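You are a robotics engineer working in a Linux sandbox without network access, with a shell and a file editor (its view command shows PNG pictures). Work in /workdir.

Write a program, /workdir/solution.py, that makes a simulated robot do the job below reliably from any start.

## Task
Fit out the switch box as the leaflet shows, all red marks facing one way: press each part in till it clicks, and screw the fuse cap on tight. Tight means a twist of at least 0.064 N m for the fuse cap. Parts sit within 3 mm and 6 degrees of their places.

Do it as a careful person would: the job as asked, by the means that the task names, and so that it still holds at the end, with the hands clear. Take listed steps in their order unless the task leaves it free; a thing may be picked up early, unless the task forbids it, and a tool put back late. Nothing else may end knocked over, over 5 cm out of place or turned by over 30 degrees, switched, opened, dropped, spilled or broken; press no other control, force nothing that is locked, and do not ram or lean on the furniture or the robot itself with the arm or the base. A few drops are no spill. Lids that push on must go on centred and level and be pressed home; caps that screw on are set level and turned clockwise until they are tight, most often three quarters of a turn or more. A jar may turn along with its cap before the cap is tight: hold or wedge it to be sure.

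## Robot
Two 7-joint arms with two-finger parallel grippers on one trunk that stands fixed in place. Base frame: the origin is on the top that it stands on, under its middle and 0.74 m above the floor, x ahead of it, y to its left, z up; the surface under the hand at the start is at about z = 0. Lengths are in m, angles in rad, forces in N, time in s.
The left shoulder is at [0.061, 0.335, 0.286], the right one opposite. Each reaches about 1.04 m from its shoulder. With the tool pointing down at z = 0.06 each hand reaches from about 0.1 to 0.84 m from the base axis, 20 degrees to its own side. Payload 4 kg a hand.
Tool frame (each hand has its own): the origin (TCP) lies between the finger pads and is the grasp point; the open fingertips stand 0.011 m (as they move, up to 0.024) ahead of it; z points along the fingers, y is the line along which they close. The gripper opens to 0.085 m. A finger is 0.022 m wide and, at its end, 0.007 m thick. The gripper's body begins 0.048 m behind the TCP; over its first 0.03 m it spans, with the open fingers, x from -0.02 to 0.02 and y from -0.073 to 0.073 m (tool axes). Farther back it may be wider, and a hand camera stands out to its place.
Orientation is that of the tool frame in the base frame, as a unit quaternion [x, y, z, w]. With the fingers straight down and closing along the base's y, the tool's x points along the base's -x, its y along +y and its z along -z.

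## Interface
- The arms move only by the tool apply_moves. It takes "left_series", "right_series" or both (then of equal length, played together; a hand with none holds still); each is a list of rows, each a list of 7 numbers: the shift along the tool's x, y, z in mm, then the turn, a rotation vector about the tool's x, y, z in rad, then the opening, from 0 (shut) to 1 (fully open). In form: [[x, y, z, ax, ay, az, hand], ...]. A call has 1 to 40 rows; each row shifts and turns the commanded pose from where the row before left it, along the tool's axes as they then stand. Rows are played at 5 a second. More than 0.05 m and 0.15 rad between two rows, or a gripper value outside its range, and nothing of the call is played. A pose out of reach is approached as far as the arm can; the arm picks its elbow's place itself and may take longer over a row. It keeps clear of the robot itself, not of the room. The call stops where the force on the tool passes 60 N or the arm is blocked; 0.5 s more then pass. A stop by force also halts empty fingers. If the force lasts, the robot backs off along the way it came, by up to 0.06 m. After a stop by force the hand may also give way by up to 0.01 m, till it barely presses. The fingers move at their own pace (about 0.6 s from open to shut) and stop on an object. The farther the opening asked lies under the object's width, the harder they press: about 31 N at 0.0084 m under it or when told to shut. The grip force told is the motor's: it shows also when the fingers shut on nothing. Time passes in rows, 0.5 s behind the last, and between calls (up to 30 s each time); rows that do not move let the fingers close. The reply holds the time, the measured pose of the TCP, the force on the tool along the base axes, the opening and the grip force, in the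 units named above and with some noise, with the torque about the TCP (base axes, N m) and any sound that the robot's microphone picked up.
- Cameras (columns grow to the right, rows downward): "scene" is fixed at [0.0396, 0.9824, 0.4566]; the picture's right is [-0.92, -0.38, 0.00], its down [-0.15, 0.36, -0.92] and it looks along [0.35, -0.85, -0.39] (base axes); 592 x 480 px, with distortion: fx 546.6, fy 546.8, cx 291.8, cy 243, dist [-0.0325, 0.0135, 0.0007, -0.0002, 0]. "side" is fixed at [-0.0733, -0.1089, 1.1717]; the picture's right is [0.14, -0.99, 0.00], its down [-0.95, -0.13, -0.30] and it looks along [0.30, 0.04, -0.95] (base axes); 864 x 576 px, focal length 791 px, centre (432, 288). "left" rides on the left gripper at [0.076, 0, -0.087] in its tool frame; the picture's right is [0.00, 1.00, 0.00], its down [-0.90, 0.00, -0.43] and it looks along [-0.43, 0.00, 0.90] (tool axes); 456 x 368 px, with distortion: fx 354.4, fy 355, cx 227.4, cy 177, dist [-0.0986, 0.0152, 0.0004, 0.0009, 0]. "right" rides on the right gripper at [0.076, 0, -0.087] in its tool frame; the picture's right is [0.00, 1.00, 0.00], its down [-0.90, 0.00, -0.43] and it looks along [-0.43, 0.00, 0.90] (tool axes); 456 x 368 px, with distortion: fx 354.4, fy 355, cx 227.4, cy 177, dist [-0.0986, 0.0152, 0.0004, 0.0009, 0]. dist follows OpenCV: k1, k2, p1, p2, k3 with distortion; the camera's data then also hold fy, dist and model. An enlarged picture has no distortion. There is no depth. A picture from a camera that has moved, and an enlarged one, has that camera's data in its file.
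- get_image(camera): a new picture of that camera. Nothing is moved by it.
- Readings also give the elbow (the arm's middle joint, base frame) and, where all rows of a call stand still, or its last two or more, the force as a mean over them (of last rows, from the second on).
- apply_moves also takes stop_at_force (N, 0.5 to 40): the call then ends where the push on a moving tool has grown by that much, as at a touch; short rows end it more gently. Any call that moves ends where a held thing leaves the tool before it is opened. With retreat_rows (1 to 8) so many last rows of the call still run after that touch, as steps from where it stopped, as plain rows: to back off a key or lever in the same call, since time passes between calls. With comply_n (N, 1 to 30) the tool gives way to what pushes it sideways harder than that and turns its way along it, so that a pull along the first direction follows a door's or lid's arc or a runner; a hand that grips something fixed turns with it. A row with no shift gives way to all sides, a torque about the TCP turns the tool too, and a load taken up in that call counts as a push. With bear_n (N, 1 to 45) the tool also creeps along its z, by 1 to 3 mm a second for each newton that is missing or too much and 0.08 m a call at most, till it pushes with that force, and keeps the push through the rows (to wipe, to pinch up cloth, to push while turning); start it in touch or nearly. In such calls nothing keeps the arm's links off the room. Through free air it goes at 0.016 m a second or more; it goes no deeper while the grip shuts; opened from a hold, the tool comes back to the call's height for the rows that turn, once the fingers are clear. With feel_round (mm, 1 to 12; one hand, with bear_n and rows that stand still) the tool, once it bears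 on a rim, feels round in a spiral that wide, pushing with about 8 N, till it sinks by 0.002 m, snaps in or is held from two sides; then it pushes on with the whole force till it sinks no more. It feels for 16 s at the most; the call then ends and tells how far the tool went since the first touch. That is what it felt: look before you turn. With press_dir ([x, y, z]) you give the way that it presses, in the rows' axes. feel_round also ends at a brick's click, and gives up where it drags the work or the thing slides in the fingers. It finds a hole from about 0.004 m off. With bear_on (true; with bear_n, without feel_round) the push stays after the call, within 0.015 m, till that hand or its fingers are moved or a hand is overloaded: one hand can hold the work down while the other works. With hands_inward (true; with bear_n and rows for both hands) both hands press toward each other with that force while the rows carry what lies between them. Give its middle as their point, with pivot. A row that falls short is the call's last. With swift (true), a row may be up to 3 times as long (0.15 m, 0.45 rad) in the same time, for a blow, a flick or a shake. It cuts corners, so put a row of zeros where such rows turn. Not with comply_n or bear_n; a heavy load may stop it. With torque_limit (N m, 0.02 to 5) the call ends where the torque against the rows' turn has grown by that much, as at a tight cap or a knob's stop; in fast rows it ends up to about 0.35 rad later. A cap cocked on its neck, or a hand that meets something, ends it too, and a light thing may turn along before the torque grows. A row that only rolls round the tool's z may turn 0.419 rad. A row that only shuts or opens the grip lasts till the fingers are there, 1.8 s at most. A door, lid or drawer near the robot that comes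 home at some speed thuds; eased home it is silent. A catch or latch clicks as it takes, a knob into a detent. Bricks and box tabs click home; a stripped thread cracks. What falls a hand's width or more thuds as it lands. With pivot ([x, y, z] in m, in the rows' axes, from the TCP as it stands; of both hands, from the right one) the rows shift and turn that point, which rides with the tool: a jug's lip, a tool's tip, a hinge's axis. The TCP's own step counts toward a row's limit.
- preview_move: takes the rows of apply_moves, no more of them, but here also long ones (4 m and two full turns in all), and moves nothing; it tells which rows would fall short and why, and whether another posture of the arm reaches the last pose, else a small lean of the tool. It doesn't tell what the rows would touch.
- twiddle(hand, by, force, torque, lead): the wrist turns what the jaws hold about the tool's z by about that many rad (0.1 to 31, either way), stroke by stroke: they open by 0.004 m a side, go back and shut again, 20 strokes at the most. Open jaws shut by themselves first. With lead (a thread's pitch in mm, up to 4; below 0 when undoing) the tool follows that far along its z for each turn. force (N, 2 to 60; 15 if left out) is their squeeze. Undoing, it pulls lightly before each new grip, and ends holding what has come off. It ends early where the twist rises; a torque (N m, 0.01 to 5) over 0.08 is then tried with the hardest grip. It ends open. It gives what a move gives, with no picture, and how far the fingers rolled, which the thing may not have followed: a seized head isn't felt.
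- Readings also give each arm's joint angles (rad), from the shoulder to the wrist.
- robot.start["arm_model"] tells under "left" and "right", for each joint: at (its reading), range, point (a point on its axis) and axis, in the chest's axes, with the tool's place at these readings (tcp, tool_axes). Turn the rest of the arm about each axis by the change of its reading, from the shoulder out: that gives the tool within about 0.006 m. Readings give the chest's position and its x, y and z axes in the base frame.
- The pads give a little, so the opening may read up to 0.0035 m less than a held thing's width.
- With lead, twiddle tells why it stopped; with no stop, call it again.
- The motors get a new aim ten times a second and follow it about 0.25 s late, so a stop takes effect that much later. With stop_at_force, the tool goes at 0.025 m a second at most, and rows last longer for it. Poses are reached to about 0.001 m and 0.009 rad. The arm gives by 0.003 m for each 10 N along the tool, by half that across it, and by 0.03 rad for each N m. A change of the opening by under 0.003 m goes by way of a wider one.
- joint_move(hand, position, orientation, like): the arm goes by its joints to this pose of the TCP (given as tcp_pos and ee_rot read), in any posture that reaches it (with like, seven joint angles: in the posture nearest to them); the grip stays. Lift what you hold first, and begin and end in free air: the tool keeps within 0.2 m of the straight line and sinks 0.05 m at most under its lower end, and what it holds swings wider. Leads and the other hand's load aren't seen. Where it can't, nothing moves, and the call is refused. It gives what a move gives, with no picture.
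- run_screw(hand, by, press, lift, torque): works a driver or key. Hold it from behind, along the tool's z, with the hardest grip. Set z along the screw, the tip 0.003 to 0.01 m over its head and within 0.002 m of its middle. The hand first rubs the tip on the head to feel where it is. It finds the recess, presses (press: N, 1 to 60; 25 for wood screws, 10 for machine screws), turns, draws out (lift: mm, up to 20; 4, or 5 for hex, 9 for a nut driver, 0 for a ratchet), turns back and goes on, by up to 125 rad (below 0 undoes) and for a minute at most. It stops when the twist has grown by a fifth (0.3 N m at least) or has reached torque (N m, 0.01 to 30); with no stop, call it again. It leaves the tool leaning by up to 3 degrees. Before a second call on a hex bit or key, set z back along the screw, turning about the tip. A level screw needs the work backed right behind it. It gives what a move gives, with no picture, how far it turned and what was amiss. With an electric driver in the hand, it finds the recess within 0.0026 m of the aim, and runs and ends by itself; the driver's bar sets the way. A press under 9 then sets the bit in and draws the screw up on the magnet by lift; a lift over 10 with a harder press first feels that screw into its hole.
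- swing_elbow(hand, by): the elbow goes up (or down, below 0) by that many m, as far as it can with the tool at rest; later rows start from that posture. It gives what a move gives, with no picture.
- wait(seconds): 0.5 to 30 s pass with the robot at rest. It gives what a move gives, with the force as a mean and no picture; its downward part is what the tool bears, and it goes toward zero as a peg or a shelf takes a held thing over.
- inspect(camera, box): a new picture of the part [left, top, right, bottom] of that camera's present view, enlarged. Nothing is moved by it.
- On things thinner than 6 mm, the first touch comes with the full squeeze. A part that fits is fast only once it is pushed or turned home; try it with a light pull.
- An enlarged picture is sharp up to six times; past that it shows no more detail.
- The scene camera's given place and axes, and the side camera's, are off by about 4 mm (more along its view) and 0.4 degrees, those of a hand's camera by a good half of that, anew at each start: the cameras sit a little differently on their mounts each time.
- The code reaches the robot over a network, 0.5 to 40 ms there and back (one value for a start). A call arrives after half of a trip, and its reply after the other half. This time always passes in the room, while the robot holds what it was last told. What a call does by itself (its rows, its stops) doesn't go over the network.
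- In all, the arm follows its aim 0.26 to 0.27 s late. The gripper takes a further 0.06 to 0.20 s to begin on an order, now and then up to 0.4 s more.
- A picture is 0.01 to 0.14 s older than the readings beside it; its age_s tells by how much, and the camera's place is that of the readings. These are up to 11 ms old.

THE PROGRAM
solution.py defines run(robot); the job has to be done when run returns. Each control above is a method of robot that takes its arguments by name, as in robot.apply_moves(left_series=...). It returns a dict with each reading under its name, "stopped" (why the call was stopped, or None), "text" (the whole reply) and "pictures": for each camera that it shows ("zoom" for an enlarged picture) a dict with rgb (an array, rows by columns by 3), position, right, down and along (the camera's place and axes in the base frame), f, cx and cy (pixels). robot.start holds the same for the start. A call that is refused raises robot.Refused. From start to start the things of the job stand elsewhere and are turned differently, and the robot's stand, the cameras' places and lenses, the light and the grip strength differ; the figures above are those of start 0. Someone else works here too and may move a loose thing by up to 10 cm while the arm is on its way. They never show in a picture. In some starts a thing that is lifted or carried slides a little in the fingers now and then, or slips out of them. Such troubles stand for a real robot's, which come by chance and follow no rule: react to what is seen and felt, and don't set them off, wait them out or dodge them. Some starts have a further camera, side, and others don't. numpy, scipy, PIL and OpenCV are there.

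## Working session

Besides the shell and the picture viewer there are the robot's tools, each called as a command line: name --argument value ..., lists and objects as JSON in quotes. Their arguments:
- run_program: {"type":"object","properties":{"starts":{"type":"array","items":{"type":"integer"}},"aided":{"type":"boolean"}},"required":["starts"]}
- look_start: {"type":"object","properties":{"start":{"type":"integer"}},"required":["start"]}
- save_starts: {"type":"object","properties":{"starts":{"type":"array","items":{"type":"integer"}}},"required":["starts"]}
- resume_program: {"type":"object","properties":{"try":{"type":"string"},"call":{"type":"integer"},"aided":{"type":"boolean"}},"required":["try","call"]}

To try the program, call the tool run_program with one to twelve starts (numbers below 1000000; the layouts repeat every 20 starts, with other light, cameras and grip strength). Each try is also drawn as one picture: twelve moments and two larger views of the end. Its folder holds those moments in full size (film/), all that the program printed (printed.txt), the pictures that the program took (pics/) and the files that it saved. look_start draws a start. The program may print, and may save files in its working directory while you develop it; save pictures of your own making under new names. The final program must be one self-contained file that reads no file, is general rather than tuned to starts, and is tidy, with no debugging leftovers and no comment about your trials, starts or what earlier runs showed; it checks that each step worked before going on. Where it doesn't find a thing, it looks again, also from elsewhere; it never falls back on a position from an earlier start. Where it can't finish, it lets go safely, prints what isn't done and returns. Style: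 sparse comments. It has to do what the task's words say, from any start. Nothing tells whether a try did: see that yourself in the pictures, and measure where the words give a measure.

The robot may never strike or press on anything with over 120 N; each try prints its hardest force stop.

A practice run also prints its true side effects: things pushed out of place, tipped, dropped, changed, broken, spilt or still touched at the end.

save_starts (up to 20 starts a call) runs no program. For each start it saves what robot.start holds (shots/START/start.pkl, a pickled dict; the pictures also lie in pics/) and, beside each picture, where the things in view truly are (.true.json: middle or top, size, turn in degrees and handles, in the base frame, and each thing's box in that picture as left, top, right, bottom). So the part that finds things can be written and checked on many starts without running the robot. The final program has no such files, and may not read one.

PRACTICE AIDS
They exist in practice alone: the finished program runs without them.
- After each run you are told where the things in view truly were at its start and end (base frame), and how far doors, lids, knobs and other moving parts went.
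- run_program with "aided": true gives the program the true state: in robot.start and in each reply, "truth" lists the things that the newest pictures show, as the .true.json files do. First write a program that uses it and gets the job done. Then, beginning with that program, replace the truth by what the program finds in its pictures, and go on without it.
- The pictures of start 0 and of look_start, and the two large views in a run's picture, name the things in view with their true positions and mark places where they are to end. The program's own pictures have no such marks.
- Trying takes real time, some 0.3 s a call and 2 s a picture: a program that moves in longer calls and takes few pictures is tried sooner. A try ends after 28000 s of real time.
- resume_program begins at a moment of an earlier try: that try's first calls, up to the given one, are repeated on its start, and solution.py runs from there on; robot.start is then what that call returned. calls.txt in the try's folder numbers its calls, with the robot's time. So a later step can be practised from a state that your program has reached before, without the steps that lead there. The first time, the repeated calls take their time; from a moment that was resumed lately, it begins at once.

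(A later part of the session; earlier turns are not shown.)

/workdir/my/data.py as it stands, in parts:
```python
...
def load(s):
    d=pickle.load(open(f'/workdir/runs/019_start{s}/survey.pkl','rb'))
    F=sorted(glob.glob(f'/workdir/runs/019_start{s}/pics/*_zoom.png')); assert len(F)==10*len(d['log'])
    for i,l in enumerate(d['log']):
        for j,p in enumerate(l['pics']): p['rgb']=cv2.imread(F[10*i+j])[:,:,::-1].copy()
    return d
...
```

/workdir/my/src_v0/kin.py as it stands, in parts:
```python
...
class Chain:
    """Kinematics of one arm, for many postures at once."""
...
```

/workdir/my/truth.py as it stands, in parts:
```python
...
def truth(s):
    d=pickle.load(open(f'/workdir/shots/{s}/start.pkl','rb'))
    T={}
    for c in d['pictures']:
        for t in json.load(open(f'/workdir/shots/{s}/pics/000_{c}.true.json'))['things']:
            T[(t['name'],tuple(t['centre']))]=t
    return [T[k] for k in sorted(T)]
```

```bash
cd /workdir && cat my/dev.py my/data.py my/t10.py my/t11.py && ls runs shots/0 shots/0/pics
```

```text
import sys,json,glob,pickle; sys.path[:0]=['/workdir/src','/workdir/my']
from geom import *
from truth import truth
from mont import mont
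np.set_printoptions(precision=3,suppress=True,linewidth=170)
def loadpic(f):
    d=json.load(open(f[:-4]+'.json')); d={k:(np.array(v) if isinstance(v,list) else v) for k,v in d.items()}
    d['rgb']=cv2.imread(f)[:,:,::-1].copy(); return d
def draw(view,items,k=1):
    im=cv2.resize(np.clip(view.rgb,0,255).astype(np.uint8)[:,:,::-1],None,fx=k,fy=k)
    for shape,T in items:
        i,P,uv,n,seen=view.outline(shape,T)
        for p in uv: cv2.circle(im,tuple((((p+0.5)*k-0.5)*16).astype(int)),10,(255,0,255),-1,cv2.LINE_AA,4)
    return im
def ortho(view,T,z,w,l,res=8,grid=10):
    xs=(np.arange(w*res)+0.5)/res-w/2; ys=l/2-(np.arange(l*res)+0.5)/res
    P=np.stack([*np.meshgrid(xs,ys),np.full((len(ys),len(xs)),z)],-1)*MM
    im=np.clip(sample(view.rgb,view.project(apply(T,P))),0,255).astype(np.uint8)[:,:,::-1].copy()
    if grid:
      for x in np.arange(-200,201,grid):
        for y in np.arange(-200,201,grid): cv2.circle(im,(int((x+w/2)*res),int((l/2-y)*res)),2 if x==0 or y==0 else 1,(0,255,0),-1)
    return im
def yawof(T): return np.degrees(np.arctan2(T[1,0],T[0,0]))
def tiltof(T): return np.degrees(np.arccos(np.clip(T[2,2],-1,1)))
def ptruth(t): return pose(rot(Z,np.radians(t['yaw'])),[*t['centre'][:2],t['foot_top_z'][0]])
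from dev import *
SETS=[20,21,22,23,25,27,31,33,35,37,38,39]
def load(s):
    d=pickle.load(open(f'/workdir/runs/019_start{s}/survey.pkl','rb'))
    F=sorted(glob.glob(f'/workdir/runs/019_start{s}/pics/*_zoom.png')); assert len(F)==10*len(d['log'])
    for i,l in enumerate(d['log']):
        for j,p in enumerate(l['pics']): p['rgb']=cv2.imread(F[10*i+j])[:,:,::-1].copy()
    return d
def K(p): return np.array([[p['f'],0,p['cx']-0.5],[0,p['f'],p['cy']-0.5],[0,0,1]])
def R(p): return np.c_[p['right'],p['down'],p['along']]
KIND={'cartridge fuse':'fuse','switch box':'box','pilot lamp module':'pilot lamp','narrow switch module':'narrow switch','three-pin socket module':'three-pin socket','fan regulator module':'fan regulator','fuse holder module':'fuse holder','two-pin socket module':'two-pin socket','wide switch module':'wide switch','trim frame':'frame','regulator knob':'knob','fuse cap':'fuse cap','three-pin adaptor':'adaptor','plug-in night lamp':'night lamp'}
def things(s):
    out=[]
    for t in truth(s%20):
        if t['name'] in KIND:
            T=ptruth(t)
            if t['name']=='switch box': T=T@pose(p=[0,-0.008,0])
            out.append((KIND[t['name']],T,t))
    return out
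def hires(l,k=3):
    p=l['pics'][0]; h,w=p['rgb'].shape[:2]
    q=dict(p,f=p['f']*k,cx=p['cx']*k,cy=p['cy']*k); im=cv2.resize(p['rgb'],None,fx=k,fy=k,interpolation=cv2.INTER_CUBIC)
    for t in l['pics'][1:]:
        H=K(q)@R(q).T@R(t)@np.linalg.inv(K(t))
        m=cv2.warpPerspective(np.ones(t['rgb'].shape[:2],np.uint8),H,im.shape[1::-1],flags=cv2.INTER_NEAREST)
        m=cv2.erode(m,np.ones((5,5),np.uint8))>0
        im[m]=cv2.warpPerspective(t['rgb'],H,im.shape[1::-1],flags=cv2.INTER_CUBIC)[m]
    q['rgb']=im; return q
def views(s,d=None,hand=None):
    d=d or load(s); M=pickle.load(open('/workdir/my/mounts.pkl','rb'))[s]
    return [View(hires(l),M[l['hand']]) for l in d['log'] if hand in (None,l['hand'])]
import time; t0=time.time()
from data import *
from find import *
print(time.time()-t0)
M=pickle.load(open('/workdir/my/mounts.pkl','rb'))
ims=[]; OUT={}
for s in SETS:
    d=load(s); V=[View(l['pics'][0],M[s][l['hand']] if 0 else np.eye(4)) for l in d['log']]
    for v in V: v.open[225:,:118]=0; v.open[225:,338:]=0
    t0=time.time()
    table,top=find_table(V); found=[('leaflet',find_leaflet(V,table,top))]
    for v,l in zip(V,d['log']): v.T=v.given@M[s][l['hand']]
    trays=list(find_trays(V)); found+=[('tray',T) for T in trays]
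    sh=SHAPES['rack']; T,sc=search(sh,V,np.array([T@pose(rot(Z,k*np.pi/2),0.004*Z) for T in trays for k in range(4)]),0.006,True,2)
    found.append(('rack',refine(sh,V,T[0],FLAT)))
    sh=SHAPES['box']; T,sc=search(sh,V,resting(sh,turns(sh,0.02,True),GROUND[::5,::5].reshape(-1,3)[::1]),0.02,True)
    found.append(('box',refine(sh,V,T[0],FLAT)))
    print(s,table.T.ravel().round(2),*[f"| {k} {T[0,3]*1000:.0f},{T[1,3]*1000:.0f},{yawof(T):.0f} e{verdict(SHAPES[k],V,T)[0]:.2f}" for k,T in found],round(time.time()-t0,1)); OUT[s]=table,found
    if s in(20,27,38): ims+=[draw(v,[(SHAPES[k],T) for k,T in found]) for v in V]
pickle.dump(OUT,open('big.pkl','wb'))
mont(ims,7,'m1.png',0.62)
import time,sys
from data import *
from see import *
from kin import *
M=pickle.load(open('/workdir/my/mounts.pkl','rb')); BIG=pickle.load(open('big.pkl','rb'))
def crop(q,mount,P,pad):
    v=View(q,mount); uv=v.project(P); w=pad*v.scale(P.mean(0))
    a=np.clip(uv.min(0)-w,0,v.size).astype(int); b=np.clip(uv.max(0)+w,0,v.size).astype(int)
    return View(dict(q,rgb=q['rgb'][a[1]:b[1],a[0]:b[0]],cx=q['cx']-a[0],cy=q['cy']-a[1]),mount)
COL=Shape([(lathe((52,0),(60,350),n=12),'unknown')],step=10)
def prep(v,l,things):
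    h=l['hand']; Tt=pose(Rot.from_quat(l['r'][h+'_ee_rot']).as_matrix(),l['r'][h+'_tcp_pos'])
    g=gripper(0.085); g=Shape(g.solids[:6],step=10)
    rob=[(g,Tt,0.004),(TRUNK,np.eye(4),0.004)]+[(COL,pose(p=[0.061,y,0]),0.0) for y in(.335,-.335)]
    for sh,T,m in rob: v.open[v.cover(sh,T,int(v.f/100))]=0
    v.blockers=rob+[(t.shape,t.T,0) for t in things]
    return v
if __name__=='__main__':
  LOG=[]
  for s in map(int,sys.argv[1:]):
    d=load(s); table,found=BIG[s]; TH=[Thing(k,T) for k,T in found]; tr=things(s)
    for n,l in enumerate(d['log']):
        mount=M[s][l['hand']]; v=prep(View(l['pics'][0],mount),l,TH); q=hires(l)
        TH2=list(TH)
        for framing in (True,False):
          for uv in blobs(v,TH2,table,framing):
            P=v.ground(uv,0.02); z=v if framing else prep(crop(q,mount,P,0.04),l,TH2); z.blockers=prep(z,l,TH2).blockers
            kinds=['frame'] if framing else [k for k in PARTS if k!='frame']
            for rep in range(3):
                t0=time.time(); r=identify(z,P,kinds,True)
                if r[0].fit<0.78 and not framing:
                    r2=identify(z,P,kinds,False); up=r[0].fit+0.03>r2[0].fit; r=r if up else r2
                b=r[0]; c=[(np.linalg.norm((apply(T,SHAPES[k].middle) if t['tilt']==0 else np.array(t['centre']))[:2]-b.middle[:2]),k,T,t) for k,T,t in tr]; dd,k,T,t=min(c,key=lambda x:x[0])
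                dy=abs((yawof(b.T)-t['yaw']+180/b.shape.symmetry)%(360/b.shape.symmetry)-180/b.shape.symmetry) if b.shape.symmetry<3 and t['tilt']==0 else 0
                ok=k==b.kind and dd<0.012 and dy<10 and abs(tiltof(b.T)-t['tilt'])<10
                LOG.append((s,n,b.kind,b.fit,ok,k,dd,dy,tiltof(b.T),t['tilt'],time.time()-t0,draw(z,[(b.shape,b.T)]),rep))
                if b.fit<0.72: break
                TH2.append(b); z.blockers.append((b.shape,b.T,0)); m=z.cover(b.shape,b.T,int(z.f/150)); z.open[m]=0; z.maps=[]
                P=P[~z.pick(m,P)]
                if len(P)/v.scale(b.middle)**2<(300 if framing else 100)*MM**2: break
  pickle.dump(LOG,open(f'id_{sys.argv[1]}.pkl','wb'))
runs:
002_start0
003_start0
004_start18
005_start4
006_start4
007_start0
008_start0
009_start9
010_start9
011_start9
012_start9
013_start9
014_start9
015_start9
016_start9
017_start9
018_start1
018_start10
018_start14
018_start3
018_start6
018_start9
019_start20
019_start21
019_start22
019_start23
019_start25
019_start27
019_start31
019_start33
019_start35
019_start37
019_start38
019_start39

shots/0:
pics
start.pkl

shots/0/pics:
000_left.json
000_left.png
000_left.true.json
000_right.json
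000_right.png
000_right.true.json
000_scene.json
000_scene.png
000_scene.true.json
000_side.json
000_side.png
000_side.true.json
```

View /workdir/start0/pics/000_side.png

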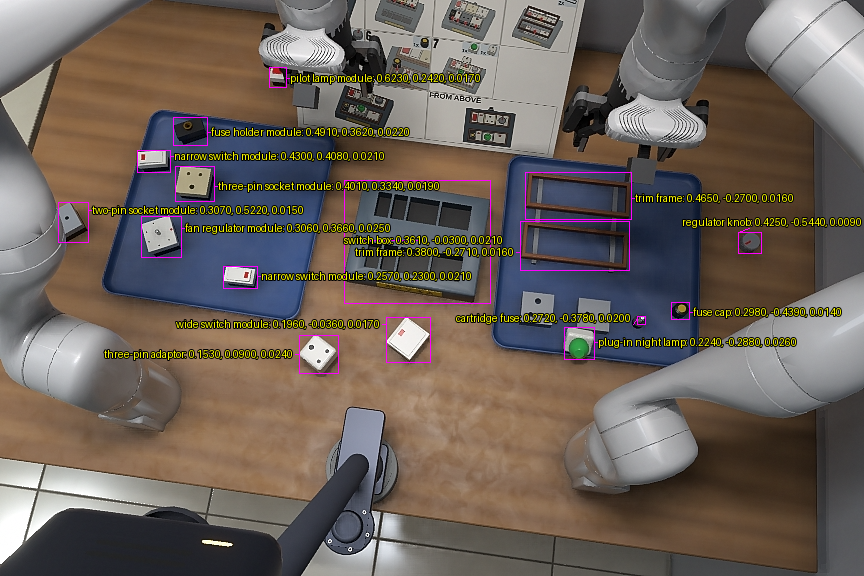

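View /workdir/start0/pics/000_scene.png

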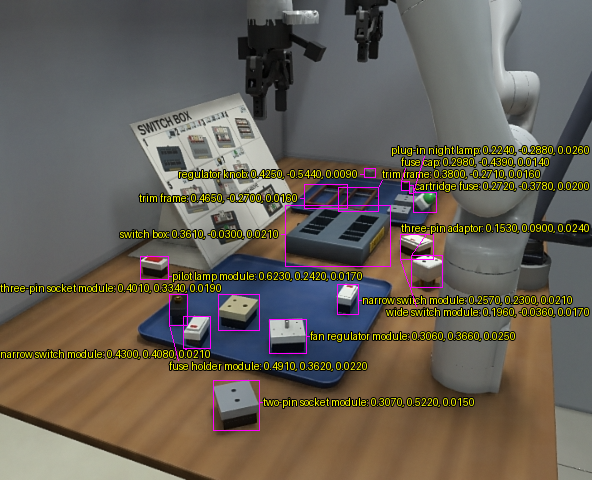

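```bash
cd /workdir && export OMP_NUM_THREADS=1 OPENBLAS_NUM_THREADS=1 && cat my/truth.py && cat my/exp13.py && python3 -c "
import sys; sys.path.insert(0,'my')
from data import *
for t in truth(0): print({k:v for k,v in t.items() if k not in('box',)})
d=load(20); l=d['log'][0]; print(l['r'].keys()); print(l['r']['text']); print([p['rgb'].shape for p in l['pics'][:3]], l['pics'][0].keys())
" | cut -c1-260; head -c 1500 runs/019_start20/calls.txt; ls runs/019_start20
```

```text
import json,pickle
def truth(s):
    d=pickle.load(open(f'/workdir/shots/{s}/start.pkl','rb'))
    T={}
    for c in d['pictures']:
        for t in json.load(open(f'/workdir/shots/{s}/pics/000_{c}.true.json'))['things']:
            T[(t['name'],tuple(t['centre']))]=t
    return [T[k] for k in sorted(T)]
def run(robot):
    A={h:Arm(robot,h) for h in ('left','right')}; log=[]; n=0
    for h,y in (('left',0.28),('right',-0.25)):
        a=A[h]; Ts=np.array([pose(rot(Z,k*np.pi/2+0.3)@DOWN,[0.30,y,0.36]) for k in range(4)])
        q,ok=a.chain.solve(Ts); o=[i for i in np.argsort(q[:,6]) if ok[i]]
        if abs(a.q[6]-q[o[0],6])>abs(a.q[6]-q[o[-1],6]): o=o[::-1]
        a.todo=Ts[o]; k=np.argmin(abs(q[:,6]-a.q[6])+9*~ok)
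        a.r=robot.joint_move(hand=h,position=Ts[k,:3,3].tolist(),orientation=Rot.from_matrix(Ts[k,:3,:3]).as_quat().tolist(),like=q[k].tolist()); a.cmd=Ts[k]
    for h,a in A.items():
        for T in a.todo:
            a.go(T); pics=[robot.inspect(camera=h,box=[0,0,456,368])['pictures']['zoom']]
            for i in range(3):
                for j in range(3):
                    pics.append(robot.inspect(camera=h,box=[max(0,152*j-4),max(0,123*i-3),min(456,152*j+156),min(368,123*i+126)])['pictures']['zoom'])
            log.append(dict(hand=h,r={k:v for k,v in a.r.items() if k!='pictures'},pics=[{k:v for k,v in p.items() if k!='rgb'} for p in pics]))
    pickle.dump(dict(start={k:v for k,v in robot.start.items()},log=log),open('survey.pkl','wb'))
{'name': 'cartridge fuse', 'centre': [0.272, -0.378, 0.02], 'size': [0.006, 0.006, 0.032], 'yaw': -89.0, 'tilt': 0, 'foot_top_z': [0.004, 0.036]}
{'name': 'fan regulator module', 'centre': [0.306, 0.366, 0.025], 'size': [0.049, 0.045, 0.041], 'yaw': -153.0, 'tilt': 0, 'foot_top_z': [0.004, 0.045]}
{'name': 'fuse cap', 'centre': [0.298, -0.439, 0.014], 'size': [0.022, 0.022, 0.02], 'yaw': -72.0, 'tilt': 0, 'foot_top_z': [0.004, 0.024]}
{'name': 'fuse holder module', 'centre': [0.491, 0.362, 0.022], 'size': [0.024, 0.045, 0.036], 'yaw': -151.0, 'tilt': 0, 'foot_top_z': [0.004, 0.04]}
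{'name': 'narrow switch module', 'centre': [0.257, 0.23, 0.021], 'size': [0.024, 0.045, 0.034], 'yaw': -179.0, 'tilt': 0, 'foot_top_z': [0.004, 0.038]}
{'name': 'narrow switch module', 'centre': [0.43, 0.408, 0.021], 'size': [0.024, 0.045, 0.034], 'yaw': 12.0, 'tilt': 0, 'foot_top_z': [0.004, 0.038]}
{'name': 'pilot lamp module', 'centre': [0.623, 0.242, 0.017], 'size': [0.024, 0.045, 0.033], 'yaw': 92.0, 'tilt': 0, 'foot_top_z': [0.0, 0.033]}
{'name': 'plug-in night lamp', 'centre': [0.224, -0.288, 0.026], 'size': [0.04, 0.034, 0.061], 'yaw': -93.0, 'tilt': 47, 'foot_top_z': [-0.007, 0.06]}
{'name': 'regulator knob', 'centre': [0.425, -0.544, 0.009], 'size': [0.03, 0.03, 0.017], 'yaw': 38.0, 'tilt': 0, 'foot_top_z': [0.0, 0.017]}
{'name': 'switch box', 'centre': [0.361, -0.03, 0.021], 'size': [0.2, 0.176, 0.042], 'yaw': -92.0, 'tilt': 0, 'foot_top_z': [0.0, 0.042]}
{'name': 'three-pin adaptor', 'centre': [0.153, 0.09, 0.024], 'size': [0.04, 0.042, 0.048], 'yaw': -30.0, 'tilt': 0, 'foot_top_z': [0.0, 0.048]}
{'name': 'three-pin socket module', 'centre': [0.401, 0.334, 0.019], 'size': [0.049, 0.045, 0.03], 'yaw': 92.0, 'tilt': 0, 'foot_top_z': [0.004, 0.034]}
{'name': 'trim frame', 'centre': [0.38, -0.271, 0.016], 'size': [0.163, 0.059, 0.01], 'yaw': -89.0, 'tilt': 0, 'foot_top_z': [0.011, 0.022]}
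{'name': 'trim frame', 'centre': [0.465, -0.27, 0.016], 'size': [0.163, 0.059, 0.01], 'yaw': -89.0, 'tilt': 0, 'foot_top_z': [0.011, 0.022]}
{'name': 'two-pin socket module', 'centre': [0.307, 0.522, 0.015], 'size': [0.049, 0.045, 0.03], 'yaw': -49.0, 'tilt': 0, 'foot_top_z': [0.0, 0.03]}
{'name': 'wide switch module', 'centre': [0.196, -0.036, 0.017], 'size': [0.049, 0.045, 0.034], 'yaw': -30.0, 'tilt': 0, 'foot_top_z': [0.0, 0.034]}
dict_keys(['stopped', 'text', 't', 'left_tcp_pos', 'left_ee_rot', 'left_contact_force', 'left_ft_torque', 'left_finger_gap', 'left_grasp_force', 'left_joint angles', 'left_elbow', 'right_tcp_pos', 'right_ee_rot', 'right_contact_force', 'right_ft_torque', 'righ
t: 8.2
left_tcp_pos: [0.2999, 0.2802, 0.3601]
left_ee_rot: [-0.148, 0.989, -0.001, 0.0]
left_contact_force: [-0.1, -0.2, -0.2]
left_ft_torque: [-0.03, 0.05, 0.0]
left_finger_gap: 0.0853
left_grasp_force: 0.1
left_joint angles: [0.201, -0.162, 0.003, 1.833, -0.002, 1.47, 2.648]
left_elbow: [-0.0033, 0.3527, 0.704]
right_tcp_pos: [0.3003, -0.25, 0.3601]
right_ee_rot: [0.594, 0.804, -0.001, 0.001]
right_contact_force: [0.1, 0.5, 0.5]
right_ft_torque: [-0.01, -0.05, -0.01]
right_finger_gap: 0.0852
right_grasp_force: 0.1
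right_joint angles: [0.34, -0.141, 0.016, 1.817, 0.005, 1.468, 1.545]
right_elbow: [0.0048, -0.3555, 0.702]
chest position: [-0.0001, 0.0, 0.2856]
chest axes: [[1.0, 0.0, 0.0], [0.0, 1.0, 0.0], [0.0, 0.0, 1.0]]
[(373, 456, 3), (373, 456, 3), (373, 456, 3)] dict_keys(['position', 'right', 'down', 'along', 'f', 'cx', 'cy', 'age_s', 'rgb'])
1 2.2 s joint_move
2 7.4 s joint_move
3 8.2 s joint_move
4 8.2 s inspect
5 8.2 s inspect
6 8.3 s inspect
7 8.3 s inspect
8 8.3 s inspect
9 8.4 s inspect
10 8.4 s inspect
11 8.4 s inspect
12 8.5 s inspect
13 8.5 s inspect
14 10.4 s apply_moves
15 14.1 s joint_move
16 14.1 s inspect
17 14.2 s inspect
18 14.2 s inspect
19 14.2 s inspect
20 14.3 s inspect
21 14.3 s inspect
22 14.3 s inspect
23 14.4 s inspect
24 14.4 s inspect
25 14.4 s inspect
26 16.3 s apply_moves
27 20.0 s joint_move
28 20.1 s inspect
29 20.1 s inspect
30 20.1 s inspect
31 20.2 s inspect
32 20.2 s inspect
33 20.2 s inspect
34 20.3 s inspect
35 20.3 s inspect
36 20.3 s inspect
37 20.4 s inspect
38 22.2 s apply_moves
39 25.9 s joint_move
40 26.0 s inspect
41 26.0 s inspect
42 26.1 s inspect
43 26.1 s inspect
44 26.1 s inspect
45 26.1 s inspect
46 26.2 s inspect
47 26.2 s inspect
48 26.2 s inspect
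49 26.3 s inspect
50 27.0 s joint_move
51 27.1 s inspect
52 27.1 s inspect
53 27.1 s inspect
54 27.2 s inspect
55 27.2 s inspect
56 27.2 s inspect
57 27.3 s inspect
58 27.3 s inspect
59 27.3 s inspect
60 27.4 s inspect
61 29.2 s apply_moves
62 32.9 s joint_move
63 32.9 s inspect
64 33.0 s inspect
65 33.0 s inspect
66 33.0 s inspect
67 33.1 s inspect
68 33.1 s inspect
69 33.1 s inspect
70 33.2 s inspect
71 33.2 s inspect
72 33.2 s inspect
73 35.1 s apply_moves
74 38.8 s joint_move
75 38.8 s inspect
76 38.9 s inspect
77 38.9 s inspect
78 38.9 s inspect
79 39.0 s inspect
80 39.0 s inspect
81 39.0 s inspect
82 39.1 s inspectcalls.txt
film
film.png
pics
printed.txt
solution.py
survey.pkl
```

```bash
cd /workdir && grep -rhi "heard" runs/*/printed.txt | sed 's/.*|//' | sort | uniq -c | sort -rn | head -12 | cut -c1-330; python3 - <<'E'
import sys; sys.path.insert(0,'my')
from data import *
from kin import *
for s in (0,1,2,18):
    d=pickle.load(open(f'shots/{s}/start.pkl','rb'))
    for h in ('left','right'):
        c=Chain(d['arm_model'][h],d['chest position']); print(s,h,c.shoulder,c.point[[1,3,5]].ravel(),c.tool[:3,3],c.sign)
E
```

```text
      2  heard: snap / stops so far: 1
      2  heard: snap
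      1 up 353.6 [217.3  55.5  61.5] [-0.2, -2.2, 5.8] 0.0593 heard: snap
      1 up 344.8 [306.5  16.6  86.8] err [ 0.4  2.6 -2. ] [-3.4, 0.4, -0.9] -0.03 0.03 heard: pop
      1 shut 167.1 [305.4  71.2  64. ] err [ 2.5  2.6 -3.6] [-3.6, -2.0, 3.3] 0.05 0.0451 heard: pop
      1 press 353.4 [305.9  13.8  77.1] err [-0.1 -0.2  0.8] [0.5, 0.4, 0.6] -0.01 0.0355 heard: snap
      1 knob 343.8 [306.4  15.2  84.7] err [ 0.3  1.2 -0.1] [-0.4, 0.3, 0.5] -0.03 0.0302 heard: pop
      1 knob 343.8 [306.1  15.8  85.2] err [0.  1.8 0.4] [-1.1, 1.5, 0.5] 0.03 0.0298 heard: pop
      1 down 518.8 [300.4  62.8  91.1] err [-0.1 -0.2  4.4] [-1.6, -0.6, 7.3] -0.12 0.042 heard: snap
      1 down 352.3 [217.4  54.3  61.6] [0.9, -5.6, 5.4] 0.0593 heard: pop
      1 down 350.9 [217.5  54.   61.5] [0.0, -5.2, 6.1] 0.0593 heard: snap
      1 bear 120.5 [301.1  67.3  65.3] err [0. 0. 0.] [-1.6, -4.7, 9.1] 0.05 0.0448 heard: snap
0 left [0.06  0.33  0.286] [0.06  0.335 0.286 0.06  0.335 0.707 0.06  0.329 1.021] [0.06  0.329 1.331] [-1.  1.  1.  1.  1.  1.  1.]
0 right [ 0.06  -0.33   0.286] [ 0.06  -0.335  0.286  0.06  -0.335  0.707  0.06  -0.329  1.021] [ 0.06  -0.329  1.331] [ 1.  1. -1.  1. -1.  1. -1.]
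1 left [0.06  0.33  0.286] [0.06  0.335 0.286 0.06  0.335 0.707 0.06  0.329 1.021] [0.06  0.329 1.33 ] [-1.  1.  1.  1.  1.  1.  1.]
1 right [ 0.06  -0.33   0.286] [ 0.06  -0.335  0.286  0.06  -0.335  0.707  0.06  -0.329  1.021] [ 0.06  -0.329  1.331] [ 1.  1. -1.  1. -1.  1. -1.]
2 left [0.06  0.33  0.286] [0.06  0.335 0.286 0.06  0.335 0.707 0.06  0.329 1.021] [0.06  0.329 1.331] [-1.  1.  1.  1.  1.  1.  1.]
2 right [ 0.06  -0.33   0.286] [ 0.06  -0.335  0.286  0.06  -0.335  0.707  0.06  -0.329  1.021] [ 0.06  -0.329  1.331] [ 1.  1. -1.  1. -1.  1. -1.]
18 left [0.06  0.33  0.286] [0.06  0.335 0.286 0.06  0.335 0.706 0.06  0.329 1.021] [0.06  0.329 1.33 ] [-1.  1.  1.  1.  1.  1.  1.]
18 right [ 0.06  -0.33   0.286] [ 0.06  -0.335  0.286  0.06  -0.335  0.706  0.06  -0.329  1.021] [ 0.06  -0.329  1.33 ] [ 1.  1. -1.  1. -1.  1. -1.]
```

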